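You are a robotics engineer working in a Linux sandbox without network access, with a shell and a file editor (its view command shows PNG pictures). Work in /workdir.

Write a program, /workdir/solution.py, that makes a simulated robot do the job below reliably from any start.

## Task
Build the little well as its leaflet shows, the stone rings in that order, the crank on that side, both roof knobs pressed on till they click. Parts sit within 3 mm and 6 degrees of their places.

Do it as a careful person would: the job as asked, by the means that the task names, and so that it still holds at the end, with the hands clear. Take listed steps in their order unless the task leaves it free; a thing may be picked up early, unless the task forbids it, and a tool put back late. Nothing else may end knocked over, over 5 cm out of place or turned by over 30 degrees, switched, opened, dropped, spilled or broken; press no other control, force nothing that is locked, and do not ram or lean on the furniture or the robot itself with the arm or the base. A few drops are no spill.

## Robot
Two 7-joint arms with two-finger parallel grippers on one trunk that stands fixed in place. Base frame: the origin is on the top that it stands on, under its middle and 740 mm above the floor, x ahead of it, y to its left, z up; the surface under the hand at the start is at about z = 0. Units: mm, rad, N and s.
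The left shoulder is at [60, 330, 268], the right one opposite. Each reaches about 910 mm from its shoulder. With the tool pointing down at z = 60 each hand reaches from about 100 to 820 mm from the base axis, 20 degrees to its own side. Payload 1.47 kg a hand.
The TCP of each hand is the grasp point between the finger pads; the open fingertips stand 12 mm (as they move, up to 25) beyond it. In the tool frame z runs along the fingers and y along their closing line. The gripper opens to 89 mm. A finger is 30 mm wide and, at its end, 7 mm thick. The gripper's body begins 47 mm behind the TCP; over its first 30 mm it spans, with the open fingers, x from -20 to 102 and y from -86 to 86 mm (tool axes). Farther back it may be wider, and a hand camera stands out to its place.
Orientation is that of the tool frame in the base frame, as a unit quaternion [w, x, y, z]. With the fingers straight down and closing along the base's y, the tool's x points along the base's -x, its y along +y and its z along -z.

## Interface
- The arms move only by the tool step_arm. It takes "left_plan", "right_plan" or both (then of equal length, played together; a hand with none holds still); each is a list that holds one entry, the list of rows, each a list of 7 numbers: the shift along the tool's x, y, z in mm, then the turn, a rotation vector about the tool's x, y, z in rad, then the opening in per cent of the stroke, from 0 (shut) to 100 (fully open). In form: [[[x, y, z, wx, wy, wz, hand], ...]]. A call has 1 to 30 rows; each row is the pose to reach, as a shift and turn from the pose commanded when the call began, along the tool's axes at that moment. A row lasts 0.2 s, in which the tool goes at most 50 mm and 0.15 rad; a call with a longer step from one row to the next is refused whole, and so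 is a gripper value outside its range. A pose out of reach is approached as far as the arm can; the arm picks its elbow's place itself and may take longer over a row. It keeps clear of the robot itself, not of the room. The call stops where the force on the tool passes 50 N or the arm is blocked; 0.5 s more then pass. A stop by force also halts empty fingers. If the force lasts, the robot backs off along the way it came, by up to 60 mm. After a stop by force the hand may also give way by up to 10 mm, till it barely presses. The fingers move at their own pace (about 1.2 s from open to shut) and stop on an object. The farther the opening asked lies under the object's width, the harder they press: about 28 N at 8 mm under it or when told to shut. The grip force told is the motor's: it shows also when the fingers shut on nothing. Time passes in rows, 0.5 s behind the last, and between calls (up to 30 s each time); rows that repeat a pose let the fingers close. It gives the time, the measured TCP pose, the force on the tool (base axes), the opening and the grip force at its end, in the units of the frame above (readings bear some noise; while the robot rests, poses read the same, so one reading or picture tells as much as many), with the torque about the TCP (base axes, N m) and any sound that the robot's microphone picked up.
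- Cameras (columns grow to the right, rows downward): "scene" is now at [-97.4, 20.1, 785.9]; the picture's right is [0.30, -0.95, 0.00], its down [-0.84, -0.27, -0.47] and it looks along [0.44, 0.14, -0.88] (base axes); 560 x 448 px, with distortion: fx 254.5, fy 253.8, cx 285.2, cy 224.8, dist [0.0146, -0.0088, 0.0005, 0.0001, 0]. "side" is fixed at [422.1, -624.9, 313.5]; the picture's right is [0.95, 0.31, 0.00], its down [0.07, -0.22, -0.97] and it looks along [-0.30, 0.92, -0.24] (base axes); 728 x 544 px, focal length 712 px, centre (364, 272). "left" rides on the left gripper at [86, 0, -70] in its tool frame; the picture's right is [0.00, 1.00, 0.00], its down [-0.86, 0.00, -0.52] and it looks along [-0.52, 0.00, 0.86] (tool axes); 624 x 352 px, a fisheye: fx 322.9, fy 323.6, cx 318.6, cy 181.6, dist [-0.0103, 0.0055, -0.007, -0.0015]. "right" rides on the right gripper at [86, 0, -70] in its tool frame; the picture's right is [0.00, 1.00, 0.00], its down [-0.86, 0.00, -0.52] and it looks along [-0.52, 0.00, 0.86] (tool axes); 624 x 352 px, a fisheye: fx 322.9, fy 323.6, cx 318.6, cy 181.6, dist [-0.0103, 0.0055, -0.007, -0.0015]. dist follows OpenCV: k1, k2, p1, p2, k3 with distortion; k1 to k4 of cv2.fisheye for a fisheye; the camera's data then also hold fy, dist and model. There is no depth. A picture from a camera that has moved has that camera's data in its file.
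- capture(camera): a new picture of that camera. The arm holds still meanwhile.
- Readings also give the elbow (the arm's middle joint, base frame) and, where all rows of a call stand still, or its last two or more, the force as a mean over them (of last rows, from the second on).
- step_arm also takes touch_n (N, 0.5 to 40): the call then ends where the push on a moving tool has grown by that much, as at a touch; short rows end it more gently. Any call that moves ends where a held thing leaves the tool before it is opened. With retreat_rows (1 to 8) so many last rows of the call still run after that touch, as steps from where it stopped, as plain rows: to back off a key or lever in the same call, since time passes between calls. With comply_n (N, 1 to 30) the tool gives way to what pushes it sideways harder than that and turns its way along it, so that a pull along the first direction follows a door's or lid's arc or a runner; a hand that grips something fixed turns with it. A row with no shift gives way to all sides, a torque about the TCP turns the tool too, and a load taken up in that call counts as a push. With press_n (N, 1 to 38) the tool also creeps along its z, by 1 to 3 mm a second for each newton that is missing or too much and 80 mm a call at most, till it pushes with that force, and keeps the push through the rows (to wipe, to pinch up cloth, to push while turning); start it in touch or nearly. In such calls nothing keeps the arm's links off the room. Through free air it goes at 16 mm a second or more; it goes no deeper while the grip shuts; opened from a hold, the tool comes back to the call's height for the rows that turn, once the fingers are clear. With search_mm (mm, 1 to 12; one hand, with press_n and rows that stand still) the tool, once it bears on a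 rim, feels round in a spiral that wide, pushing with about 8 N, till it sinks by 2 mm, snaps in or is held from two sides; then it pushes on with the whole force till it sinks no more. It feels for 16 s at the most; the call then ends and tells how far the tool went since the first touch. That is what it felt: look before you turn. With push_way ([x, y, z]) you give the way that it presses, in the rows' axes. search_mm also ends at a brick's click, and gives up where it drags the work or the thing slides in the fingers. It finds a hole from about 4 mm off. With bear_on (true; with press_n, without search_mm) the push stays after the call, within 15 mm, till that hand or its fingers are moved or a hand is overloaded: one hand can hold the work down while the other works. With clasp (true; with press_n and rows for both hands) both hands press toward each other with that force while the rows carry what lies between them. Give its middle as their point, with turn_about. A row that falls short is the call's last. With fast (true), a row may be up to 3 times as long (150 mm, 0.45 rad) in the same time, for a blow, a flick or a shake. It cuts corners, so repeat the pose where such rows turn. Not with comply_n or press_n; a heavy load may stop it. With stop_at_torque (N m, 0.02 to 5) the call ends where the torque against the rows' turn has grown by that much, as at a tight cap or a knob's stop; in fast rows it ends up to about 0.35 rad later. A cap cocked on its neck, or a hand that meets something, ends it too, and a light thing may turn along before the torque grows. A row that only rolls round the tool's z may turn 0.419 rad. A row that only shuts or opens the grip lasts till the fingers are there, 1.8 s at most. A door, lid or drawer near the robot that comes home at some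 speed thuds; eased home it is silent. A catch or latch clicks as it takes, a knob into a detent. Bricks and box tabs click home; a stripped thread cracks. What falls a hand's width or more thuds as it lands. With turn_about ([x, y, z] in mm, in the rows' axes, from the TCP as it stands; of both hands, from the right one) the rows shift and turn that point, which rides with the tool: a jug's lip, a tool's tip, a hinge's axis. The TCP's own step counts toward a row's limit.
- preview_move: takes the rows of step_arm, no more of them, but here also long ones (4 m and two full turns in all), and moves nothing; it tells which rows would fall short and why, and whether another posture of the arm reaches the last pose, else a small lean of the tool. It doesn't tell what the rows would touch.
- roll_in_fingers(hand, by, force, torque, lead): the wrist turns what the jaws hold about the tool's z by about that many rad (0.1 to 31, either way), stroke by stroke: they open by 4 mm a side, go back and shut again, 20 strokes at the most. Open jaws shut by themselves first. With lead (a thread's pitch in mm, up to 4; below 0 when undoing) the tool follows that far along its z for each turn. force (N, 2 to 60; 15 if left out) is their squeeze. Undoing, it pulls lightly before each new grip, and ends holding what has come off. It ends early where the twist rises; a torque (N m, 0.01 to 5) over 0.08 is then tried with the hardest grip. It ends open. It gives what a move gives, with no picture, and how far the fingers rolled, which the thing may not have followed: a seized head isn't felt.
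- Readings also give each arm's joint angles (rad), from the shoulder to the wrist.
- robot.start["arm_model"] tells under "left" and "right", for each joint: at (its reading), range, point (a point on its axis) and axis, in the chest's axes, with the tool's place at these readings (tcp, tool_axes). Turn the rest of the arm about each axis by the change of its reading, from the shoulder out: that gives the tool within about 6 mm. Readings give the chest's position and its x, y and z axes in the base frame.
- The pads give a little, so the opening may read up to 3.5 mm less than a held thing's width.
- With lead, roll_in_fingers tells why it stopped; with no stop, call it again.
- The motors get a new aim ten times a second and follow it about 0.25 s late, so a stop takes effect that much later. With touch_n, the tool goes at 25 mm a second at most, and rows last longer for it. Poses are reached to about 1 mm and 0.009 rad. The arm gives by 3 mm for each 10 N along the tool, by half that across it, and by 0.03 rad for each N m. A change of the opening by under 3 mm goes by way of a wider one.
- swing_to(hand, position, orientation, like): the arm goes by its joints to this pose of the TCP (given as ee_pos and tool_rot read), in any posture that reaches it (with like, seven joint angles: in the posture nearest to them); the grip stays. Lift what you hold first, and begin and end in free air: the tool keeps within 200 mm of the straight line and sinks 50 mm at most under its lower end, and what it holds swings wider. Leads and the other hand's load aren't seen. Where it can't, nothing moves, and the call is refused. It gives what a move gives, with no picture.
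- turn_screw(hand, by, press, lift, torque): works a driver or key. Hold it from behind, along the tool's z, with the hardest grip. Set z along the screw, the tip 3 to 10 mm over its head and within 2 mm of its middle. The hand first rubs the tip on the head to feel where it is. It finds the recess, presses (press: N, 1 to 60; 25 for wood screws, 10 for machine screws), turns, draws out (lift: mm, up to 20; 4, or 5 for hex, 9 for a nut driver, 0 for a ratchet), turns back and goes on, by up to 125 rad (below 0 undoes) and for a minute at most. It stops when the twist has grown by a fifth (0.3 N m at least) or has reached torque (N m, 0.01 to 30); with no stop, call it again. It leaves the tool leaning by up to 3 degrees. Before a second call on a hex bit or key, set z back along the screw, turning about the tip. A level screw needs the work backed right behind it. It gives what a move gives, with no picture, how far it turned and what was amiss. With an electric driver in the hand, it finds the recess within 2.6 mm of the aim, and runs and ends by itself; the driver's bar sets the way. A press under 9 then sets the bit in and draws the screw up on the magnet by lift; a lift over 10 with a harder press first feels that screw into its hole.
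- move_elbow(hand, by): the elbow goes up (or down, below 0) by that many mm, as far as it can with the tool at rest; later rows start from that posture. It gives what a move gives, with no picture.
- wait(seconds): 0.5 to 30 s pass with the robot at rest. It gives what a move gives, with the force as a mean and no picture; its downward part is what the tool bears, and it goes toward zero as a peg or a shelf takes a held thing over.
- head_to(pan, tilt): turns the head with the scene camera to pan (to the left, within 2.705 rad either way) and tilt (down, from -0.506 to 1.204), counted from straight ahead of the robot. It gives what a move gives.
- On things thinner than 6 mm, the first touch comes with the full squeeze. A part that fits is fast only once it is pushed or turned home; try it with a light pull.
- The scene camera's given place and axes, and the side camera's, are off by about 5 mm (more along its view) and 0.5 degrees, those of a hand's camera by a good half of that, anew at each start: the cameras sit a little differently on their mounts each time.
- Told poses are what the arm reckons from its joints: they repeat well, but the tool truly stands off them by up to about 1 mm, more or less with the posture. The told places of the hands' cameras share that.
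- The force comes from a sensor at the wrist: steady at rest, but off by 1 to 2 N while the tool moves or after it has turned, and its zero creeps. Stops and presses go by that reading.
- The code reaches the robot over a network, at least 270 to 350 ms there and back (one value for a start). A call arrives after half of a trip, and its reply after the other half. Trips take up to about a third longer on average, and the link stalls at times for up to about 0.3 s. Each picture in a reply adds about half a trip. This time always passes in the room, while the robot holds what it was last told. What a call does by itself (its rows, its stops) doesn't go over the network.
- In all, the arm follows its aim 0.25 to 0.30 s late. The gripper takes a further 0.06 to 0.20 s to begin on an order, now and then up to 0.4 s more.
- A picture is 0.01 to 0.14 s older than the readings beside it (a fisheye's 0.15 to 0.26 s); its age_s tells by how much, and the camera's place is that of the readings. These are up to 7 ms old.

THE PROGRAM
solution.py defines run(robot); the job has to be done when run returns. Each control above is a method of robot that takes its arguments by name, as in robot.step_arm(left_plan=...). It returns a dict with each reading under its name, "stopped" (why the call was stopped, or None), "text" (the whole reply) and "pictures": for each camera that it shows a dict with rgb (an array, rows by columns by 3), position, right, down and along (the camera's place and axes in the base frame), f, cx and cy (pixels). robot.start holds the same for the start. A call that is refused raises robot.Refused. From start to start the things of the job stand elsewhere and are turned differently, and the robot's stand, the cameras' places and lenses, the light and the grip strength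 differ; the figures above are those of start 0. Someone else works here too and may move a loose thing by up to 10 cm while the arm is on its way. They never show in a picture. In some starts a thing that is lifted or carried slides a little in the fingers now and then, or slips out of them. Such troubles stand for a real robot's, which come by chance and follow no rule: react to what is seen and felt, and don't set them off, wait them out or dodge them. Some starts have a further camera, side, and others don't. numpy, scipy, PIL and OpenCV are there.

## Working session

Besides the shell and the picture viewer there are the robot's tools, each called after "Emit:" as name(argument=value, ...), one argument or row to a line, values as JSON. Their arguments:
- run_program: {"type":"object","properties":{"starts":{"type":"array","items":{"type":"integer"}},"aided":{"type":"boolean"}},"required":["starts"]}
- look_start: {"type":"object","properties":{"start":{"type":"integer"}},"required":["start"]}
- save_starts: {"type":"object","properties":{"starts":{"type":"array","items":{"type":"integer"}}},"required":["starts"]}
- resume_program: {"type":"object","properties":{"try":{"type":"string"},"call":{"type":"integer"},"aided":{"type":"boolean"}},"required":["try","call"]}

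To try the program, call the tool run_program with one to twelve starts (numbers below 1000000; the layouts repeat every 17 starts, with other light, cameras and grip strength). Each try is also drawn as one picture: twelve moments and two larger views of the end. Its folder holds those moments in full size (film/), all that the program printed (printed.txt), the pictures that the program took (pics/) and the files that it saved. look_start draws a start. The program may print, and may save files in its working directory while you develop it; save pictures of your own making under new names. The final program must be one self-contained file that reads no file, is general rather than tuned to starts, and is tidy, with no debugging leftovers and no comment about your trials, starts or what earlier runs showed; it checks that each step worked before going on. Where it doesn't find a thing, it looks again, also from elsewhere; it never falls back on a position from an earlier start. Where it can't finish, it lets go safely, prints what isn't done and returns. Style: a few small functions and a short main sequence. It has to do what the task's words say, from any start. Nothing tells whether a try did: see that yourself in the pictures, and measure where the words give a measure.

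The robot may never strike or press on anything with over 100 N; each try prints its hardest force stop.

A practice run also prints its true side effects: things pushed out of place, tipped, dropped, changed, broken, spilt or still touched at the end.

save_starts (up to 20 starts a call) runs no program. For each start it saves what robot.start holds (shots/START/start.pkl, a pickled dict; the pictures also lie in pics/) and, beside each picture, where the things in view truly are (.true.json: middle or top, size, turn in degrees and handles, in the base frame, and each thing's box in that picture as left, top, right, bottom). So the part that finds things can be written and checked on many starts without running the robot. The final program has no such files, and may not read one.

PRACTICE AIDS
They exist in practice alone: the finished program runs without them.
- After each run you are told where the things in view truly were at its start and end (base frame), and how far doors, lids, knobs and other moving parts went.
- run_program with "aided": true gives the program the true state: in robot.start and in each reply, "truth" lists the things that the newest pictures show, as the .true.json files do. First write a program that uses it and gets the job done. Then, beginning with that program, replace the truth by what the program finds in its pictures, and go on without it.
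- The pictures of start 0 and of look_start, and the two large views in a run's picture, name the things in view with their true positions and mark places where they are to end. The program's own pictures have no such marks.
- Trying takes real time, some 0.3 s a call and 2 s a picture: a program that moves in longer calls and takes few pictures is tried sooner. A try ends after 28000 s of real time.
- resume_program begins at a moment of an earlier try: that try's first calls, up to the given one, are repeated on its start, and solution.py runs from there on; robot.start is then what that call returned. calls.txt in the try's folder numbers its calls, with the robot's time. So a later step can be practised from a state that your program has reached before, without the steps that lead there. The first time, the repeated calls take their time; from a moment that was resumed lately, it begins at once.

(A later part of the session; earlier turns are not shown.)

```bash
cd /workdir; cat src/50_room.py src/55_leaflet.py
```

```text
# ---------------------------------------------------------------- finding things

SURE = 0.24  # a fit that scores less isn't believed


class Thing:
    """A thing of the kit. Its riders are the parts that stand in it or on it.

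    Once it has been handled it may have fallen, and its haunts are the poses above the table that it may be in."""

    def __init__(self, name, pose=None):
        self.name, self.kind, self.pose, self.riders, self.haunts = name, KINDS[name], pose, [], []

    @property
    def solids(self):
        return [] if self.pose is None else placed(self.pose, self.kind.shape)

    @property
    def laden(self):
        """Its kind, with the riders as part of the shape."""
        if not self.riders:
            return self.kind
        more = placed(inv(self.pose), [solid for rider in self.riders for solid in rider.solids])
        return self.kind._replace(shape=self.kind.shape + more, period=360)

    @property
    def forms(self):
        """The kinds that it may look like."""
        return [KINDS[self.name], *TUMBLED.get(self.name, [])] if self.haunts and not self.riders else [self.laden]

    @property
    def sure(self):
        """The least score that is believed; what may have fallen is looked at from all round, where false fits fail."""
        return SURE * (0.8 if self.haunts else 1)

    def lose(self):
        """Gives up its pose, so that it is looked for anew."""
        self.haunts, self.pose = [*self.haunts[-3:], self.pose], None

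    def adopt(self, found):
        self.kind = self.kind if self.riders else found.kind
        self.move_to(found.pose)

    def move_to(self, pose):
        for rider in self.riders:
            rider.pose = pose @ inv(self.pose) @ rider.pose
        self.pose = pose


class Room:
    """What is known of the place. Things not known are taken to be no higher than the clutter."""

    def __init__(self):
        self.wall, self.wall_strength, self.clutter = 2000, 0.12, 275
        self.base, self.leaflet, self.block = Thing("base"), Thing("leaflet"), Thing("block")
        self.idle_arm, self.parts, self.views = [], [], []
        self.ghosts, self.shunned = [], []

    @property
    def posts(self):
        """The posts that stand on the base, by the number of their socket."""
        return {int(spot(inv(self.base.pose) @ part.pose)[0] > 0): part for part in self.base.riders if part.name == "post"}

    @property
    def loose(self):
        return [part for part in self.parts if part not in self.base.riders]

    def fixed(self):
        wall = box((-500, 1500), (self.wall, self.wall + 500), (0, 1500))
        return [wall, *HEAD_POLE, *self.idle_arm, *self.leaflet.solids[:1]]

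    def things(self, but=()):
        return [solid for thing in (self.base, self.block, *self.parts) if thing not in but for solid in thing.solids]

    def floor(self):
        return placed(shift(z=self.clutter), TABLE)

    def solids(self):
        return self.fixed() + self.things() + self.floor() + self.ghosts

    def note(self, view):
        """Keeps a view of the table, and takes the wall to stand just behind the table's edge in it."""
        self.views.append(view)
        strength, edge = table_edge(view, int(spot(view.camera)[1]) + 30)
        if strength > self.wall_strength:
            self.wall, self.wall_strength = edge + 5, strength

    def search(self, thing, views, middle, half, decoys=(), yaws=None):
        """The best fit for a thing within half of the middle, apart from the other things."""
        kind, others = thing.kind, self.things([thing, *thing.riders])
        others += self.leaflet.solids[:1] if thing is not self.leaflet else []
        alike = [solid for other in (self.block, *self.parts) for solid in other.solids
                 if other not in (thing, *thing.riders) and likeness(kind.paint, np.array(PAINTS[other.kind.paint][0])) > 0.5]
        plan, fits = Plan(views, middle[:2], half, [*HEAD_POLE, *decoys, *(alike if thing.haunts else others)]), []
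        for form in thing.forms[:2]:
            guesses = plan.guesses(kind if thing.riders else form, np.eye(4), yaws or range(0, form.period or 1, 5))
            if thing.haunts:
                guesses += plan.guesses(form, form.lying[0], range(0, 360, 5), 10) if form.lying else []
                guesses = [landed(form, pose, views[-1], others) for pose in guesses] + thing.haunts
            fits += [settle(form, pose, views, HEAD_POLE + others, *((6, 2) if thing.haunts else ())) for pose in guesses]
        fits = [found for found in fits if np.median(distance([*others, *decoys], moved(found.pose, found.kind.probes))) > 2]
        return max(fits, key=lambda found: found.score, default=NOTHING)


def landed(kind, pose, view, solids):
    """Where a part rests on the solids that, in the view, seems to lie on the table in this pose."""
    middle = spot(pose @ kind.shape[0].pose)
    rise = spot(dropped(kind.shape, pose, solids) @ kind.shape[0].pose)[2] - middle[2]
    sight = spot(view.camera) - middle
    return dropped(kind.shape, shift(*sight[:2] * rise / sight[2]) @ pose, solids)


def postures_like(thing, found, solids):
    """The forms and poses that a fallen thing may have where one fit has it."""
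    axis = found.pose[:, 2] if found.kind.lying else found.pose[:, 0]
    along = shift(*spot(found.pose @ found.kind.shape[0].pose)[:2]) @ turn(z=np.angle(axis[:2] @ (1, 1j), deg=True))
    for form in thing.forms:
        yield form, found.pose
        for rest in (np.eye(4), *form.lying):
            for spin in spins(30 if max(form.shape[0].half) < 15 and (form.period or not is_upright(rest)) else 180):
                yield form, dropped(form.shape, along @ spin @ shift(*-spot(rest @ form.shape[0].pose)[:2]) @ rest, solids)


def look_down(arm, target, distances, turned=0, lean=0, arounds=range(0, 360, 60)):
    """Takes a picture round a spot from above, with its long side about along y unless turned."""
    ways = [moved(turn(z=around) @ turn(y=lean + more), (0, 0, -1)) for around in arounds for more in (0, 15)]
    poses = arm.view_poses(np.array(target), np.unique(np.round(ways, 6), axis=0), distances)
    cameras = turn(z=turned) @ poses @ arm.mount
    costs = 100 * (1 + cameras[:, 2, 2]) + 10 * (1 + poses[:, 2, 2]) + 8 * abs(cameras[:, 0, 0]) * (not lean)
    covered = [hidden(arm.room.things(), np.array([target]) + (0, 0, 8), spot(pose @ arm.mount))[0] for pose in poses[::12]]
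    if arm.travel(poses, costs + 30 * np.repeat(covered, 12) + norm(poses[:, :3, 3] - target, axis=1) / 15 * bool(lean)) is None:
        return []
    arm.room.note(arm.look())
    return arm.room.views[-1:]


def park(arm):
    """Takes an arm high over the table; gives the solids that it then takes up."""
    arm.travel([shift(*(arm.foot + (270, -50, 350))) @ turn(z=yaw) @ DOWN for yaw in range(-60, 61, 30)])
    return arm.solids(range(1, 8)) + [ball(110, moved(arm.pose, (20, 0, -70)))]


def find_base(arm, room):
    start = spot(arm.pose)[1] - 100
    for x, dy in itertools.product((280, 480, 150), (0, -250, 250, -500)):
        views = look_down(arm, (x, start + dy, 0), (400, 440))
        found = room.search(room.base, views, (x, start + dy), (300, 450)) if views else NOTHING
        if found.score > SURE:
            room.base.pose = found.pose
            return
    raise Trouble("didn't find the base")


def find_leaflet(arm, room):
    x, y, _ = spot(room.base.pose)
    for dy in (0, 150, -150, 300, -300):
        look_down(arm, (x + 200, y + dy, 0), (400, 440))
        found = room.search(room.leaflet, room.views, (x + 280, y), (160, 500), yaws=range(-110, -69))
        if found.score > SURE:
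            room.leaflet.pose, room.clutter = found.pose, 170
            return
    raise Trouble("didn't find the leaflet")


def examine(arm, room, thing, hunch, decoys):
    """Looks closely at what may be the thing: from above and, if it may have fallen, from all round."""
    views = look_down(arm, hunch, (190, 230, 280), 45)
    found = room.search(thing, views, hunch, (150, 150), decoys) if views else NOTHING
    log('above', found.score, None if found.pose is None else untwist(found.pose))
    if thing.haunts and not thing.riders and found.score > 0.7 * SURE:
        room.ghosts += placed(found.pose, found.kind.shape)
        for around in (0, 120, 240):
            views += look_down(arm, middle_of(found), (150, 190, 230), lean=32, arounds=around + np.array([-30, 0, 30]))
        others = room.things([thing])
        fits = [settle(form, pose, views, HEAD_POLE + others, 6, 4) for form, pose in postures_like(thing, found, others)]
        found = max(fits, key=lambda found: found.score)
        DEV('examined', arm, thing, views, found, fits)
    return found, views


def middle_of(found):
    return moved(found.pose, found.kind.probes).mean(0)


def find(arm, room, thing, around):
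    """Finds a thing in the views so far, or else in new ones, first from over a spot. What isn't sure is looked at closely."""
    x, y, _ = spot(room.base.pose)
    lookouts = [(x + dx, y + dy) for dx in (-130, 130) for dy in (-190, 0, 190)]
    lookouts = [around[:2], around[:2], *sorted(lookouts, key=lambda at: norm(at - around[:2]))]
    room.ghosts = [solid for pose in thing.haunts for solid in placed(pose, thing.kind.shape)]
    views = room.views[-1:] if thing.haunts else room.views[-6:]
    for lap in range(2):
        decoys = []
        for k, at in enumerate(lookouts):
            found = room.search(thing, views, (x, y), np.array([300, 320]) + 12 * k, decoys) if views else NOTHING
            if SURE / 2 < found.score and (found.score < SURE or thing.haunts):
                hunch = middle_of(found)
                log('hunch', thing.name, k, found.score, untwist(found.pose))
                room.ghosts += placed(found.pose, found.kind.shape)
                found, views = examine(arm, room, thing, hunch, decoys)
                decoys.append(ball(12, hunch))
            log('find', thing.name, [form is found.kind for form in thing.forms], k, found.score, None if found.pose is None else untwist(found.pose))
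            if found.score > thing.sure:
                room.ghosts = []
                return thing.adopt(found._replace(pose=faced(thing.name, found.pose, views, room.things([thing]))))
            views = look_down(arm, (*at, 0), (270, 310), 90 * ((k + lap) % 2), 25 * (k == 1))
    raise Trouble(f"didn't find the {thing.name}")


def find_posts(room):
    """Finds which way the two posts stand in their block."""
    block = room.block
    block.pose = settle(block.kind, block.pose, room.views, (), 8).pose
    block.riders = [Thing("post", faced("post", block.pose @ nest, room.views, block.solids)) for nest in NESTS]
    room.parts = list(block.riders)


def calibrate_on_base(arm, room):
    views = []
    for yaw in (90, 180, 270):
        offers = list(itertools.product((0, -20, 20), (115, 145, 185)))
        poses = [shift(*spot(room.base.pose)[:2], z) @ turn(z=yaw + more) @ DOWN for more, z in offers]
        if arm.travel(poses, [abs(more) / 4 + z / 4 for more, z in offers]) is not None:
            views.append(arm.look())
    if len(views) < 2:
        raise Trouble("couldn't get a close look at the base")
    room.base.pose = calibrate(arm, room.base.kind.shape, room.base.pose, views)


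def survey(arm, room):
    """Finds the base, the leaflet and all parts, and calibrates the hand's camera."""
    find_base(arm, room)
    find_leaflet(arm, room)
    x, y, _ = spot(room.base.pose)
    for dx, dy in ((110, 170), (-110, 170), (-130, -150), (110, -150)):
        look_down(arm, (x + dx, y + dy, 0), (300, 340))
    find(arm, room, room.block, np.array([x, y + 150]))
    find_posts(room)
    room.clutter = 55
    calibrate_on_base(arm, room)
    find_posts(room)
    for name in ("roof", "beam", "windlass", "red ring", "cream ring", "grey ring", "grey ring", "knob", "knob", "pail"):
        room.parts.append(Thing(name))
        find(arm, room, room.parts[-1], np.array([x - 100, y + 100]))
# ---------------------------------------------------------------- reading the leaflet

# Patches of the sheet: the flanks of the rings in steps 2 and 3, in the order in which they go on,
# and the two ends of the well as drawn from above, where the crank may stand out.
RING_MARKS = [dots(u + np.r_[-10:-4.9:0.5, 5:10.1:0.5], v + np.r_[-4:3.1:0.5], [0])
              for u, v in ((-50, 222.5), (-50, 240), (50.5, 225), (50.5, 241))]
CRANK_MARKS = [dots(u + np.r_[-6:6.1:0.5], np.r_[43:53:0.5], [0]) for u in (170, 78)]

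# Where a part belongs on the base, how far above that it meets what guides it, the sockets whose posts do that,
# and how far aside it may seem to sit: until the roof is on, the posts may lean with it.
Place = namedtuple("Place", "pose depth guides slack", defaults=[(), 3])


def inks(arm, room, marks):
    """Yields the tints in patches of the leaflet, against its paper, from one viewpoint after another."""
    leaflet = room.leaflet
    for far, aside, tilt in itertools.product((175, 215), (0, 15, -15), (0, 15)):
        sheet = leaflet.pose @ SHEET
        way = (sheet @ turn(-tilt, aside))[:3, 2] * -1
        poses = arm.view_poses(moved(sheet, np.vstack(marks).mean(0)), [way], [far])
        if arm.travel(poses, 30 * abs((poses @ arm.mount)[:, 2, 0])) is None:
            continue
        view = arm.look()
        leaflet.pose = fit(leaflet.kind.shape, leaflet.pose, [view, *room.views[:2]], (8, 8, 0, 0, 0, 2)).pose
        if view.sees(moved(leaflet.pose @ SHEET, np.vstack(marks))).all():
            around = [mark.mean(0) + dots(np.r_[-24:25:2], np.r_[-6:7:2], [0]) for mark in marks]
            tints, papers = ([view.tints(moved(leaflet.pose @ SHEET, mark)) for mark in some] for some in (marks, around))
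            yield [tint - paper[paper[:, 0] > np.percentile(paper[:, 0], 80)].mean(0) for tint, paper in zip(tints, papers)]


def lead(values):
    """By how much the greatest value exceeds the next."""
    return np.diff(np.sort(values))[-1]


def read_rings(arm, room):
    """The rings from the bottom up: the reddest drawn is the red one, and the warmest other one the cream one."""
    for patches in inks(arm, room, RING_MARKS):
        tints = np.array([patch[patch[:, 0] < np.median(patch[:, 0])].mean(0) for patch in patches])
        red = tints[:, 1].argmax()
        warmth = np.where(np.arange(4) == red, -1, tints[:, 1] + tints[:, 2])
        log('rings', tints[:, 1], warmth)
        if lead(tints[:, 1]) > 0.06 and lead(warmth) > 0.02:
            return [{red: "red ring", warmth.argmax(): "cream ring"}.get(k, "grey ring") for k in range(4)]
    raise Trouble("couldn't read the order of the rings")


def read_crank(arm, room):
    """The windlass's turn on the base: 0 with its crank on the right, 180 with it on the left."""
    for patches in inks(arm, room, CRANK_MARKS):
        wood = [np.percentile(patch[:, 1], 98) for patch in patches]
        log('crank', np.array(wood))
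        if lead(wood) > 0.05:
            return 180 * np.argmax(wood)
    raise Trouble("couldn't read the side of the crank")


def read_steps(arm, room):
    rings, crank = read_rings(arm, room), read_crank(arm, room)
    return [*((name, Place(SHAFT @ shift(z=12 * k), 46 - 12 * k)) for k, name in enumerate(rings)),
            ("pail", Place(SEAT, 6)),
            *(("post", Place(socket, 18)) for socket in SOCKETS[::-1]),
            ("windlass", Place(shift(0, 8.3, 87.6) @ turn(z=crank), 9, (0, 1), 7)),
            ("beam", Place(shift(0, 20, 126), 45, (0, 1), 7)),
            ("roof", Place(shift(0, 20, 127), 35, (0, 1))),
            *(("knob", Place(SOCKETS[k] @ shift(z=150), 7, (k,), 3.5)) for k in (0, 1))]
```

```bash
cd /workdir; cat src/60_pick.py
```

```text
# ---------------------------------------------------------------- ways to hold a part

SLANTS = (0, 8, -8, 16, -16, 24, -24, 32, -32, 42, -42, 52, -52)
LYING_SLANTS = (58, 50, 42, 34, 24, 0)
GAPS = (7, 5, 3.5, 2.5)  # between each open finger and the part
DETOUR = 35  # what it costs to set a part down on the way


def grasp(width, depth, slant):
    """The tool's pose round the origin, slanted about its closing line, with its lowest corner at this depth."""
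    aside = 11 * np.tanh(slant / 22)
    over = (depth - (15 - abs(aside)) * np.sin(np.radians(abs(slant)))) / np.cos(np.radians(slant))
    return turn(y=slant) @ DOWN @ shift(aside, 0, over - fingertip(width))


def holds_of(part):
    """The tool's poses in a part's frame, by point, yaw, half turn and slant; their costs; and which do for building."""
    kind, (width, points, depth, yaws, rolls) = part.kind, part.kind.pinch
    grasps = [grasp(width, depth, slant) for slant in SLANTS]
    if kind.lying and not is_upright(part.pose):
        grasps += [turn(y=tilt(part.pose) * side) @ grasp(width, width / 2 - 1.8, -side * slant)
                   for side in (1, -1) for slant in LYING_SLANTS]
    holds = np.array([[[shift(*point) @ turn(x=roll) @ turn(z=yaw + half) @ grasps for half in (0, 180)]
                       for yaw in yaws] for point in points for roll in rolls])
    lean = 180 - tilt(holds)
    rank = np.arange(len(holds)).reshape(-1, 1, 1, 1) // len(rolls)
    askew = abs(np.sin(np.radians(2 * np.reshape(yaws, (-1, 1, 1))))) * bool(kind.period)
    tips = (holds @ [[-15, 15], [0, 0], [fingertip(width)] * 2, [1, 1]])[..., 2, :]
    free = Arm.hand_room(holds.reshape(-1, 4, 4), hand_spheres(width + 2), kind.shape).reshape(lean.shape) > 0
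    builds = free & (rank == 0) & (lean < 38) & (tips.min(-1) > 0.5) & (not kind.rolls)
    return holds, np.where(free, lean / 2 + DETOUR * (lean > 45) + 3 * rank + 5 * askew, np.inf), builds


def clearance(arm, width, tools, solids, gap=GAPS[-1]):
    """How far the hand keeps from the solids when it comes down to these poses, open by the gap, and shuts to the width."""
    rooms = [arm.hand_room(arm.over(tools, rise), hand_spheres(width + 2 * gap), solids) for rise in (0, 15, 35, 60, 90, 120)]
    return np.min([*rooms, arm.hand_room(tools, hand_spheres(width), solids)], 0)


def tightness(arm, width, tools, solids):
    clear = clearance(arm, width, tools, solids)
    return np.where(clear > 1, 200 / np.maximum(clear, 1) ** 2, np.inf)


def opening_at(arm, room, part, tool):
    """The opening that leaves the most play, to the part as well as to what stands round it."""
    width, solids = part.kind.pinch.width, room.things([part])
    return width + 2 * max(GAPS, key=lambda gap: min(gap, clearance(arm, width, tool[None], solids, gap)[0]))


def strain(arm, tools):
    """The cost of the postures at these poses, which is more where the arm can't rise from them as it is."""
    joints, costs = arm.postures(tools)
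    return costs / 4 + 20 * ~arm.follow(joints, [arm.over(tools, rise) for rise in (25, 50, 75)])


def awkwardness(arm, room, width, tools, costs, but):
    """Adds the cost of having the hand at these poses: infinite if it can't get there without touching other things."""
    hand, solids = hand_spheres(width), room.things(but) + room.fixed() + arm.column
    terms = (lambda some: np.where((tilt(some) > 113) & (arm.hand_room(some, hand, TABLE) > 0.8), 0, np.inf),
             lambda some: tightness(arm, width, some, solids),
             lambda some: 8 * (arm.hand_room(some, hand[hand[:, 3] > 10], room.floor()) < 0),
             lambda some: strain(arm, some),
             lambda some: arm.postures(arm.over(some, 70))[1] / 4)
    costs = costs + np.zeros(tools.shape[:-2])
    for term in terms:
        left = np.isfinite(costs)
        costs[left] += term(tools[left]) if left.any() else 0
    return costs


def hold_options(arm, room, part, place, but=()):
    """The ways to hold the part, what each costs, and with which it goes straight to its place, if it has one."""
    (holds, costs, builds), width, but = holds_of(part), part.kind.pinch.width, [part, *but]
    take = awkwardness(arm, room, width, part.pose @ holds, costs, but)
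    give = np.full(take.shape, np.inf)
    if place:
        give = awkwardness(arm, room, width, room.base.pose @ place.pose @ holds, np.where(builds, 0, np.inf), but)
        give = give.min({0: (1, 2), 180: 2, 360: ()}[part.kind.period], keepdims=True) + np.zeros(take.shape)
        give -= np.nan_to_num(give.min(), posinf=0)
    left = np.isfinite(take)
    return holds[left], (take + np.minimum(give, DETOUR + 15))[left], (give < DETOUR + 15)[left]


def choose(arm, room, name, place):
    """The part to pick up next: one of this name that was handled before, or the handiest, or one that is in its way."""
    named, offers = [part for part in room.loose if part.name == name], []
    detour = max(DETOUR - 10 * len(room.shunned), 10)
    named = [part for part in named if part.haunts] or named
    for part in named:
        others = [other for other in room.loose if other is not part]
        holds, costs, _ = hold_options(arm, room, part, place, others)
        if len(holds):
            tight = np.array([tightness(arm, part.kind.pinch.width, part.pose @ holds, other.solids) for other in others] + [0 * costs])
            costs += np.minimum(tight, detour).sum(0) + shunning(room, part.pose @ holds)
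            worst = tight[:, costs.argmin()]
            offers.append((costs.min(), others[worst.argmax()] if worst.max() > detour else part))
            log('offer', name, costs.min(), offers[-1][1].name, worst.max())
    return min(offers, key=lambda offer: offer[0])[1] if offers else named[0]


def shunning(room, tools):
    """The cost of being like poses in which there was trouble."""
    return sum(20 * (norm((tools - pose)[:, :2, 3], axis=1) < 80) * np.exp(-2 * ((tools - pose)[:, :3, :3] ** 2).sum((1, 2)))
               for pose in room.shunned)


# ---------------------------------------------------------------- picking up

def raised(arm, room, tools):
    """The poses lifted until the hand and its load are well over the things."""
    rises, solids, hand = np.arange(168, -1, -6), room.things() + room.floor(), np.vstack([arm.hand, hand_spheres(0)])
    clear = np.cumprod([arm.hand_room(arm.over(tools, rise), hand, solids) > 12 for rise in rises], 0)
    return np.array([arm.over(tool, rises[max(count - 1, 0)]) for count, tool in zip(clear.sum(0), tools)])


def lift(arm, room):
    high = raised(arm, room, arm.aim[None])[0]
    if not np.allclose(high, arm.aim):
        arm.move(high, 15)


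def go_over(arm, room, tools, costs):
    """Goes over the best of the poses from which the tool can come straight down; gives its index."""
    order = np.argsort(costs)[:np.isfinite(costs).sum()]
    for some in (order[k:k + 12] for k in range(0, min(len(order), 60), 12)):
        best = arm.travel(raised(arm, room, tools[some]), costs[some], tools[some])
        if best is not None:
            return some[best]
    raise NoWay("found no clear way")


def come_down(arm, tool, force):
    """Goes over the pose and then down to it; tells whether a touch stopped it."""
    arm.move(arm.over(tool, max(spot(arm.aim)[2] - spot(tool)[2], 0)))
    return arm.feel(tool, 5, force)


def look_again(arm, room, part):
    """Finds the part anew under the hand, for it may have been moved."""
    thing = room.block if part in room.block.riders else part
    view, before, screens = arm.look(), thing.pose, room.things([thing, *thing.riders])
    found = settle(thing.laden, before, [view], screens)
    other = room.search(thing, [view], spot(before), (170, 170))
    log('look', part.name, found.score, untwist(inv(before) @ found.pose)[[0, 1, 5]], 'other', other.score, untwist(other.pose) if other.score else None)
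    DEV('hover', arm, part, view, before, found.pose)
    if found.score > max(thing.sure, other.score / (1.4 if thing.haunts else 1.1)):
        room.views.append(view)
    else:
        found, room.views = NOTHING if thing.haunts else other, [view]
    if found.score < thing.sure:
        room.shunned.append(arm.pose)
        thing.haunts = thing.haunts or [before]
        return find(arm, room, thing, spot(before))
    thing.adopt(found)
    part.pose = faced(part.name, part.pose, room.views[-5:] if part.haunts else room.views[-3:], room.things([part]))
    if thing is not part and settle(part.kind, part.pose, [view], room.things([part])).score < SURE / 2:
        thing.riders.remove(part)
        look_again(arm, room, part)


def shut_on(arm, room, part, hold):
    """Takes a last look at the part between the fingers, centres them on it and shuts them."""
    view, screens = arm.look(), room.things([part])
    found, earlier = (fit(part.kind.shape, part.pose, [one], (2, 2, 0, 0, 0, 2), screens, shift(*spot(arm.aim)))
                      for one in (view, room.views[-1]))
    log('between', found.score, 'of', earlier.score, found.seen, untwist(inv(part.pose) @ found.pose)[[0, 1, 5]], 'hold', untwist(inv(DOWN) @ arm.aim)[3:])
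    DEV('between', arm, part, view, part.pose)
    if found.score < max(part.sure, 0.55 * earlier.score):
        raise Trouble(f"the {part.name} isn't between the fingers")
    off = spot(found.pose @ hold) - spot(part.pose @ hold)
    if norm(off) > 1:
        arm.move(shift(*off) @ arm.aim)
    spin = inv(found.pose) @ faced(part.name, found.pose, [*room.views[-3:], view], screens)
    arm.set_grip(0)
    log('shut', arm.opening, 'spin', heading(spin))
    room.views = []
    if abs(arm.opening - part.kind.pinch.width + 1) > 4:
        raise Trouble(f"missed the {part.name}")
    return inv(hold) @ spin


def drag(arm, room, part):
    """Draws a low part out from where the fingers can't get round it, with their shut tips pressed on it."""
    solids, points = room.things([part]) + room.fixed() + arm.column, skin(part.solids, 6) + (0, 0, 2)
    if points[:, 2].max() > 70:
        raise Trouble(f"can't get at the {part.name}")
    ways = (spins(15) @ shift(30))[:, :3, 3]
    rooms = np.minimum(distance(solids, points + np.multiply.outer((0.2, 0.6, 1), ways)[:, :, None]), 30)
    way = shift(*ways[(rooms.mean(2) + rooms.min(2)).sum(0).argmax()])
    columns = moved(part.pose, part.kind.pinch.points)[:, None] + dots([0], [0], np.arange(0, 30, 0.5))
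    tops = [column[distance(part.solids, column) < 0.5][-1] for column in columns if distance(part.solids, column[0]) < 0.5]
    tools = np.array([shift(*top) @ spin @ grasp(0, 0, slant) for top in tops for spin in spins(30) for slant in SLANTS])
    arm.set_grip(0)
    costs = awkwardness(arm, room, 0, tools, (180 - tilt(tools)) / 2 + shunning(room, tools), [part])
    tool = tools[go_over(arm, room, tools, awkwardness(arm, room, 0, way @ tools, costs, [part]))]
    log('drag', part.name, spot(way), spot(tool), 180 - tilt(tool))
    come_down(arm, shift(z=-4) @ tool, 3)
    arm.step(straight(arm.aim, way @ arm.aim, 4), press_n=5, push_way=(-arm.aim[2, :3]).tolist())
    part.lose()
    lift(arm, room)


def pick(arm, room, part, place):
    """Picks the part up, unless it has been moved or has to be; tells whether it is then held ready for its place."""
    holds, costs, ready = hold_options(arm, room, part, place)
    arm.grip = max(arm.grip, part.kind.pinch.width + 2 * GAPS[0])
    try:
        best = go_over(arm, room, part.pose @ holds, costs + shunning(room, part.pose @ holds))
    except NoWay:
        return drag(arm, room, part)
    kind, hold, planned = part.kind, holds[best], part.pose @ holds[best]
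    log('hold', part.name, 'cost', costs[best], 'ready', ready[best], 'lean', 180 - tilt(hold), spot(hold))
    arm.set_grip(opening_at(arm, room, part, planned))
    hover = arm.aim
    look_again(arm, room, part)
    part.pose = min(part.pose @ spins(part.kind.period), key=lambda pose: norm(untwist(inv(planned) @ pose @ hold)[3:]))
    off = untwist(inv(planned) @ part.pose @ hold)
    if part.kind is not kind or norm(off[:3]) > 8 or norm(off[3:]) > 12 or arm.aim is not hover:
        return False
    if come_down(arm, part.pose @ hold, 5):
        raise Trouble(f"touched something on the way to the {part.name}")
    held = shut_on(arm, room, part, hold)
    if part in room.block.riders:
        room.block.riders.remove(part)
    part.haunts = [part.pose] + ([room.base.pose @ shift(z=up) @ place.pose for up in (0, place.depth)] if place else [])
    DEV('gripped', arm, part)
    arm.carry(part, held)
    lift(arm, room)
    DEV('lifted', arm, part)
    return ready[best]
```

```bash
cd /workdir; cat src/70_put.py src/80_job.py
```

```text
# ---------------------------------------------------------------- putting in place

# Tries at an opening, in steps along the camera's way of looking, which is measured worst, and across it.
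NUDGES = 0.9 * np.array([(0, 0), (0, 0), (1, 0), (-1, 0), (0, 1), (0, -1), (2, 0), (-2, 0), (1, 1), (-1, -1), (1, -1), (-1, 1)])


def measure_hold(arm, room, view):
    """Works out from a picture how the part sits in the fingers, where it may have slid; tells whether it could."""
    part = arm.part
    pose, shape = view.tool @ arm.held, part.kind.shape
    pinch = view.tool @ shift(*min(moved(arm.held, part.kind.pinch.points), key=lambda point: norm(point - (0, 0, 20))))
    firm = fit(shape, pose, [view], (1.5, 1.5, 0.3, 1, 1.5, 0.5), room.things(), pinch)
    slid = NOTHING
    for pivot in (0, 20, -20, 40, -40, 60, -60, 85, -85):
        if pivot == 0 or max(firm.score, slid.score) < 0.42:
            trial = fit(shape, pinch @ turn(y=pivot) @ inv(pinch) @ pose, [view], (4, 1, 9, 1, 10, 1), room.things(), pinch)
            slid = trial if trial.score >= 1.15 * slid.score else slid
    six = lambda found: untwist(inv(pinch) @ found.pose @ inv(pose) @ pinch)
    log('hold firm', firm.score, six(firm)[[0, 1, 4]], 'slid', slid.score, six(slid)[[0, 2, 4]], 'SLID' * (slid.score > 1.3 * firm.score))
    DEV('measure', arm, part, view, arm.held, room.base.pose)
    found = slid if slid.score > 1.3 * firm.score else firm
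    if found.score > SURE:
        arm.carry(part, inv(view.tool) @ found.pose)
    view.screens += placed(view.tool @ arm.held, shape)
    return found.score > SURE


def measure_base(room, views):
    """Sets the base's pose right, as this posture of the arm sees it."""
    base = room.base
    found = fit(base.kind.shape, base.pose, views, (3, 3, 0.5, 0, 0, 1), room.things([base]))
    log('base', found.score, found.seen, untwist(inv(base.pose) @ found.pose)[[0, 1, 2, 5]])
    if found.score > 0.35:
        base.move_to(found.pose)


def measure_posts(room, views):
    """Works out how the posts lean; under the roof they stand where its holes are."""
    roof = next((part for part in room.base.riders if part.name == "roof"), None)
    if roof:
        found = fit(roof.kind.shape, roof.pose, views, (3, 3, 0.5, 0, 1, 1.5), room.things([roof]))
        log('  roof', found.score, found.seen, untwist(inv(room.base.pose) @ found.pose))
        roof.pose = found.pose if found.score > 0.35 else roof.pose
    for k, post in room.posts.items():
        if roof:
            upright = room.base.pose @ SOCKETS[k]
            off = min(moved(roof.pose, [(-52, 0, 37), (52, 0, 37)]) - moved(upright, (0, 0, 150)), key=norm)
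            post.pose = shift(*off[:2]) @ upright
            continue
        found = fit(post.kind.shape, post.pose, views, (0.5, 0.5, 0, 3, 3, 1), room.things([post]), post.pose @ shift(z=9))
        log('  post', found.score, found.seen, moved(inv(room.base.pose) @ found.pose, (0, 0, 157))[:2])
        post.pose = found.pose if found.score > 0.35 and found.seen > 0.07 else post.pose


def side_views(arm):
    """Pictures from the left and right of where the hand is, to see past what it holds."""
    middle, views = arm.aim, []
    for side in (1, -1):
        poses = [shift(*side * far * middle[:3, 1] + (0, 0, up)) @ middle for far in (90, 65, 40) for up in (0, 30)]
        arm.move(next(filter(arm.can_move, poses), middle))
        views.append(arm.look())
        arm.move(middle)
    return views


def entry_shift(room, place):
    """The motion that takes a part from straight over its place to where the leaning posts meet it."""
    if not place.guides:
        return np.eye(4)
    height = (0, 0, 157 if spot(place.pose)[2] > 112 else 87)
    upright = np.array([moved(room.base.pose @ SOCKETS[k], height)[:2] for k in place.guides])
    leaning = np.array([moved(room.posts[k].pose, height)[:2] for k in place.guides])
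    ways = [(points[-1] - points[0]) @ (1, 1j) for points in (upright, leaning)]
    yaw = np.angle(ways[1] * ways[0].conjugate(), deg=True) if len(place.guides) > 1 else 0
    return shift(*leaning.mean(0)) @ turn(z=yaw) @ shift(*-upright.mean(0))


def bring(arm, room, place):
    """Carries the part over its place and measures both; gives the pose on the base that the part is to take."""
    goals = place.pose @ spins(arm.part.kind.period)
    tools = room.base.pose @ goals @ inv(arm.held)
    blind = [hidden(room.things(), moved(tool, arm.load[:, :3]), spot(tool @ arm.mount)).mean()
             for tool in shift(z=place.depth) @ tools]
    costs = awkwardness(arm, room, arm.part.kind.pinch.width, tools, 40 * np.array(blind) + shunning(room, tools), [])
    goal, held = goals[go_over(arm, room, tools, costs)], arm.held
    DEV('brought', arm, arm.part)
    views = side_views(arm) if place.guides else [arm.look()]
    if not any([measure_hold(arm, room, view) for view in views]):
        raise Trouble(f"can't make out the {arm.part.name} in the fingers")
    if tilt(inv(held) @ arm.held) > 14:
        raise Trouble(f"the {arm.part.name} has turned in the fingers")
    measure_base(room, views)
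    if place.guides:
        measure_posts(room, views)
    return goal


def insert(arm, room, place, goal, nudge):
    """Lowers the part into its place, bringing leaning posts upright with it; gives how far it stayed short."""
    ahead = unit(arm.aim[:3, 0] * (1, 1, 0))
    home = shift(*nudge[0] * ahead + nudge[1] * np.cross(ahead, (0, 0, 1))) @ room.base.pose @ goal @ inv(arm.held)
    entry = entry_shift(room, place) @ home
    if arm.part.name == "knob":
        home = entry
    if not (come_down(arm, shift(z=place.depth + 4) @ entry, 5) or arm.feel(shift(z=place.depth - 5) @ entry, 1.5, 5)):
        if not arm.feel(shift(z=min(2, place.depth - 5)) @ home, 4, 8):
            arm.feel(shift(z=-4) @ home, 1, 6)
    log('insert', nudge, 'short', spot(arm.pose)[2] - spot(home)[2], 'of', place.depth, 'foot', (spot(arm.pose @ arm.held) - spot(home @ arm.held))[:2])
    return spot(arm.pose)[2] - spot(home)[2]


def release(arm, room, pose):
    """Lets go of the part in this pose; from under one that is to topple the fingers are drawn back."""
    part = arm.part
    arm.carry(None, None)
    part.pose = pose
    arm.set_grip(part.kind.pinch.width + 2 * GAPS[-1] if part.kind.rolls else opening_at(arm, room, part, arm.aim))
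    if part.kind.rolls:
        arm.move(arm.aim @ shift(z=-30), 8)
    lift(arm, room)


def put(arm, room, place):
    """Puts the held part in its place and lets go of it."""
    goal, part, held = bring(arm, room, place), arm.part, arm.held
    for nudge in NUDGES:
        short = insert(arm, room, place, goal, nudge)
        if -3.5 < short < min(4, place.depth / 3):
            return release(arm, room, room.base.pose @ goal)
        DEV('down', arm, part, arm.look(), arm.held, room.base.pose)
        if 0.7 < short - place.depth < 8:
            # It met the rim early, so it is farther along the camera's line of sight than it seemed.
            sight = spot(arm.held) - spot(arm.mount)
            arm.carry(part, shift(*sight * (place.depth - short) / (arm.aim[2, :3] @ sight)) @ arm.held)
        arm.move(shift(z=max(place.depth - short, 0) + 14) @ arm.aim, 8)
        measure_hold(arm, room, arm.look())
        if tilt(inv(held) @ arm.held) > 14:
            break
    raise Trouble(f"the {part.name} didn't go in")


def sits(room, part, place, views):
    """Whether the views show the part where it belongs."""
    kind = part.kind
    if not views or norm(spot(part.pose) - spot(room.base.pose @ place.pose)) > 15 or kind.rolls:
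        return False
    measure_base(room, views)
    measure_posts(room, views)
    goal = min(room.base.pose @ place.pose @ spins(kind.period), key=lambda goal: norm(goal - part.pose))
    if tilt(inv(goal) @ part.pose) > 20 or kind.period == 360 and abs(heading(inv(goal) @ part.pose)) > 45:
        return False
    middle, screens = shift(z=kind.probes[:, 2].mean()), room.things([part])
    found = fit(kind.shape, goal, views, (5, 5, 5, 4, 4, 4 * bool(kind.period)), screens, goal @ middle)
    pose = faced(part.name, found.pose, views, screens)
    off = untwist(inv(goal @ middle) @ pose @ middle)
    log('check', found.score, found.seen, off)
    for view in views: DEV('check', view.arm, part, view, goal)
    if found.score < 0.3 or norm(off[:2]) > place.slack or abs(off[2]) > 3 or norm(off[3:5]) > 6 or abs(off[5]) > 5.5:
        return False
    part.pose = pose if part.name == "post" else goal
    return True


def press_home(arm, room, knob):
    """Presses on a knob with shut fingers till it clicks."""
    arm.set_grip(0)
    tools = shift(*spot(knob.pose) + (0, 0, 18 + fingertip(0))) @ spins(30) @ DOWN
    tool = tools[go_over(arm, room, tools, np.zeros(len(tools)))]
    come_down(arm, shift(z=5) @ tool, 5)
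    for force in (12, 20):
        if not arm.clicked:
            arm.feel(shift(z=-10) @ tool, 1, force)
    lift(arm, room)


# ---------------------------------------------------------------- setting down on the way

def free_spots(arm, room, radius):
    """The roomiest spots on the table round the base for a thing of this radius, each with its cost."""
    spots = dots(*2 * [np.arange(-240, 241, 20)], [0])
    spots = spots[norm(spots, axis=1) < 260] + spot(room.base.pose) * (1, 1, 0)
    keep_off = ((room.things(), 0), (room.base.solids, 40), (room.fixed(), 50), (arm.column + HEAD_POLE, 80))
    space = np.min([distance(solids, spots + (0, 0, 5)) - more for solids, more in keep_off], 0) - radius
    chosen = []
    for k in np.argsort(-space)[:(space > 10).sum()]:
        if spots[k, 0] > arm.foot[0] and all(norm(spots[k] - other) > 70 for other, _ in chosen):
            chosen.append((spots[k], 300 / space[k]))
    return chosen[:6]


def rests(kind, held):
    """Poses over the origin in which a held part can be let go, and their costs.

    It may stand, be about to drop onto its foot, lie, or at worst be as it hangs in the upright hand."""
    line, points = unit(held[1, :3] * (1, 1, 0)), skin(kind.shape, 4)
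    tilts = {0: 0, 90: 60, -90: 60} if kind.lying else {0: 0}
    if kind.lying and points[:, 2].max() < 40:
        tilts.update({14: 4, -14: 4, 22: 8, -22: 8, 28: 14, -28: 14})
    turns = [(turn(x=roll), 0) for roll in kind.rolls] or [(turn(*line * angle), cost) for angle, cost in tilts.items()]
    hand = hand_spheres(kind.pinch.width)
    for turned, cost in [*turns, (DOWN @ held, 150)]:
        pose = shift(*-moved(turned, kind.probes).mean(0)) @ turned
        lowest = moved(pose, points)[:, 2].min()
        drop = max(lowest + 1 - Arm.hand_room(shift(z=500) @ pose @ inv(held)[None], hand, TABLE)[0] + 500, 0)
        yield shift(z=drop - lowest) @ pose, cost + 8 * drop


def set_down(arm, room):
    """Sets the held part down on a free spot, so that it can be picked up in a better way."""
    part, kind, width = arm.part, arm.part.kind, arm.part.kind.pinch.width
    measure_hold(arm, room, arm.look())
    offers = [(shift(*at) @ spin @ rest, cost + more) for rest, more in rests(kind, arm.held)
              for at, cost in free_spots(arm, room, norm(moved(rest, skin(kind.shape, 10))[:, :2], axis=1).max())
              for spin in spins(30)]
    if not offers:
        raise Trouble(f"found no free spot for the {part.name}")
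    poses, costs = (np.array(column) for column in zip(*offers))
    tools = poses @ inv(arm.held)
    costs = awkwardness(arm, room, width, tools, costs + shunning(room, tools), [])
    lying = np.flatnonzero((abs(tilt(poses) - 90) < 6) & np.isfinite(costs) & bool(kind.lying))
    if len(lying):
        slanted = grasp(width, width / 2 - 1.8, LYING_SLANTS[0])
        again = [shift(*moved(pose, kind.pinch.points[0])) @ turn(z=heading(pose @ turn(y=-90))) @ slanted for pose in poses[lying]]
        costs[lying] += np.minimum(awkwardness(arm, room, width, np.array(again), 0, []), 80)
    pose = poses[go_over(arm, room, tools, costs)]
    log('set down', part.name, spot(pose), 'tilt', tilt(pose), costs.min())
    if not come_down(arm, shift(z=4) @ pose @ inv(arm.held), 4):
        arm.feel(shift(z=-10) @ arm.aim, 1, 3)
    release(arm, room, pose)
    if tilt(pose) < 1 and not (kind.lying and part.haunts and not is_upright(part.haunts[0])):
        part.haunts = [pose]
    else:
        part.lose()
# ---------------------------------------------------------------- the job

def free_hand(arm, room):
    """Gets the hand empty and up."""
    if not arm.part and arm.grip == 0:
        arm.set_grip(min(arm.opening + 8, FULLY_OPEN))
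    lift(arm, room)
    if arm.part:
        set_down(arm, room)


def regroup(arm, room):
    """Frees the hand, and finds any part that has left the fingers."""
    free_hand(arm, room)
    for part in room.parts:
        if part.pose is None:
            find(arm, room, part, spot(arm.pose))


def advance(arm, room, part, place):
    """Brings a part nearer to its place, or out of the way if it has none; tells whether it is then in its place."""
    if not (place and sits(room, part, place, room.views[-4:])):
        if not pick(arm, room, part, place):
            return False
        arm.clicked = False
        put(arm, room, place)
        if not sits(room, part, place, side_views(arm)):
            raise Trouble(f"the {part.name} doesn't sit right")
    if part.name == "knob" and not arm.clicked:
        press_home(arm, room, part)
        if not (arm.clicked and sits(room, part, place, side_views(arm))):
            raise Trouble("the knob didn't click on")
    return True


def fit_part(arm, room, name, place):
    """Does one step of the leaflet, trying anew after trouble."""
    room.shunned, arm.clicked = [], False
    for _ in range(24):
        part = None
        try:
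            regroup(arm, room)
            part = choose(arm, room, name, place)
            if advance(arm, room, part, place if part.name == name else None):
                return room.base.riders.append(part)
        except Trouble as trouble:
            print(f"Trying anew: {trouble}")
            log('TROUBLE', str(trouble), arm.reply['clock'], spot(arm.pose))
            room.shunned.append(arm.pose)
            if part and part.pose is not None and part not in room.block.riders:
                part.lose()
            if len(room.shunned) >= 10:
                break
    raise Trouble(f"gave up on the {name}")


def withdraw(arm, room):
    """Sets down what the hand still holds and takes the arm out of the way."""
    try:
        free_hand(arm, room)
        park(arm)
    except Trouble as trouble:
        print(f"Couldn't withdraw: {trouble}")


def run(robot):
    room = Room()
    arm = Arm(robot, "left", room)
    steps = RESUME(arm, room)
    try:
        if not steps:
            room.wall = 13 + arm.leftmost()
            room.idle_arm = park(Arm(robot, "right", room))
            survey(arm, room)
            steps = read_steps(arm, room)
            log('wall', room.wall, 'base', untwist(room.base.pose), len(room.views))
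        while steps:
            DEV('step', arm, room, steps)
            fit_part(arm, room, *steps[0])
            steps.pop(0)
    except Trouble as trouble:
        print(f"Not done: {trouble}; left to fit: {', '.join(name for name, _ in steps) or 'all'}")
        log('FAILED', str(trouble))
    withdraw(arm, room)
    log('END', arm.reply['clock'], time.process_time())
```

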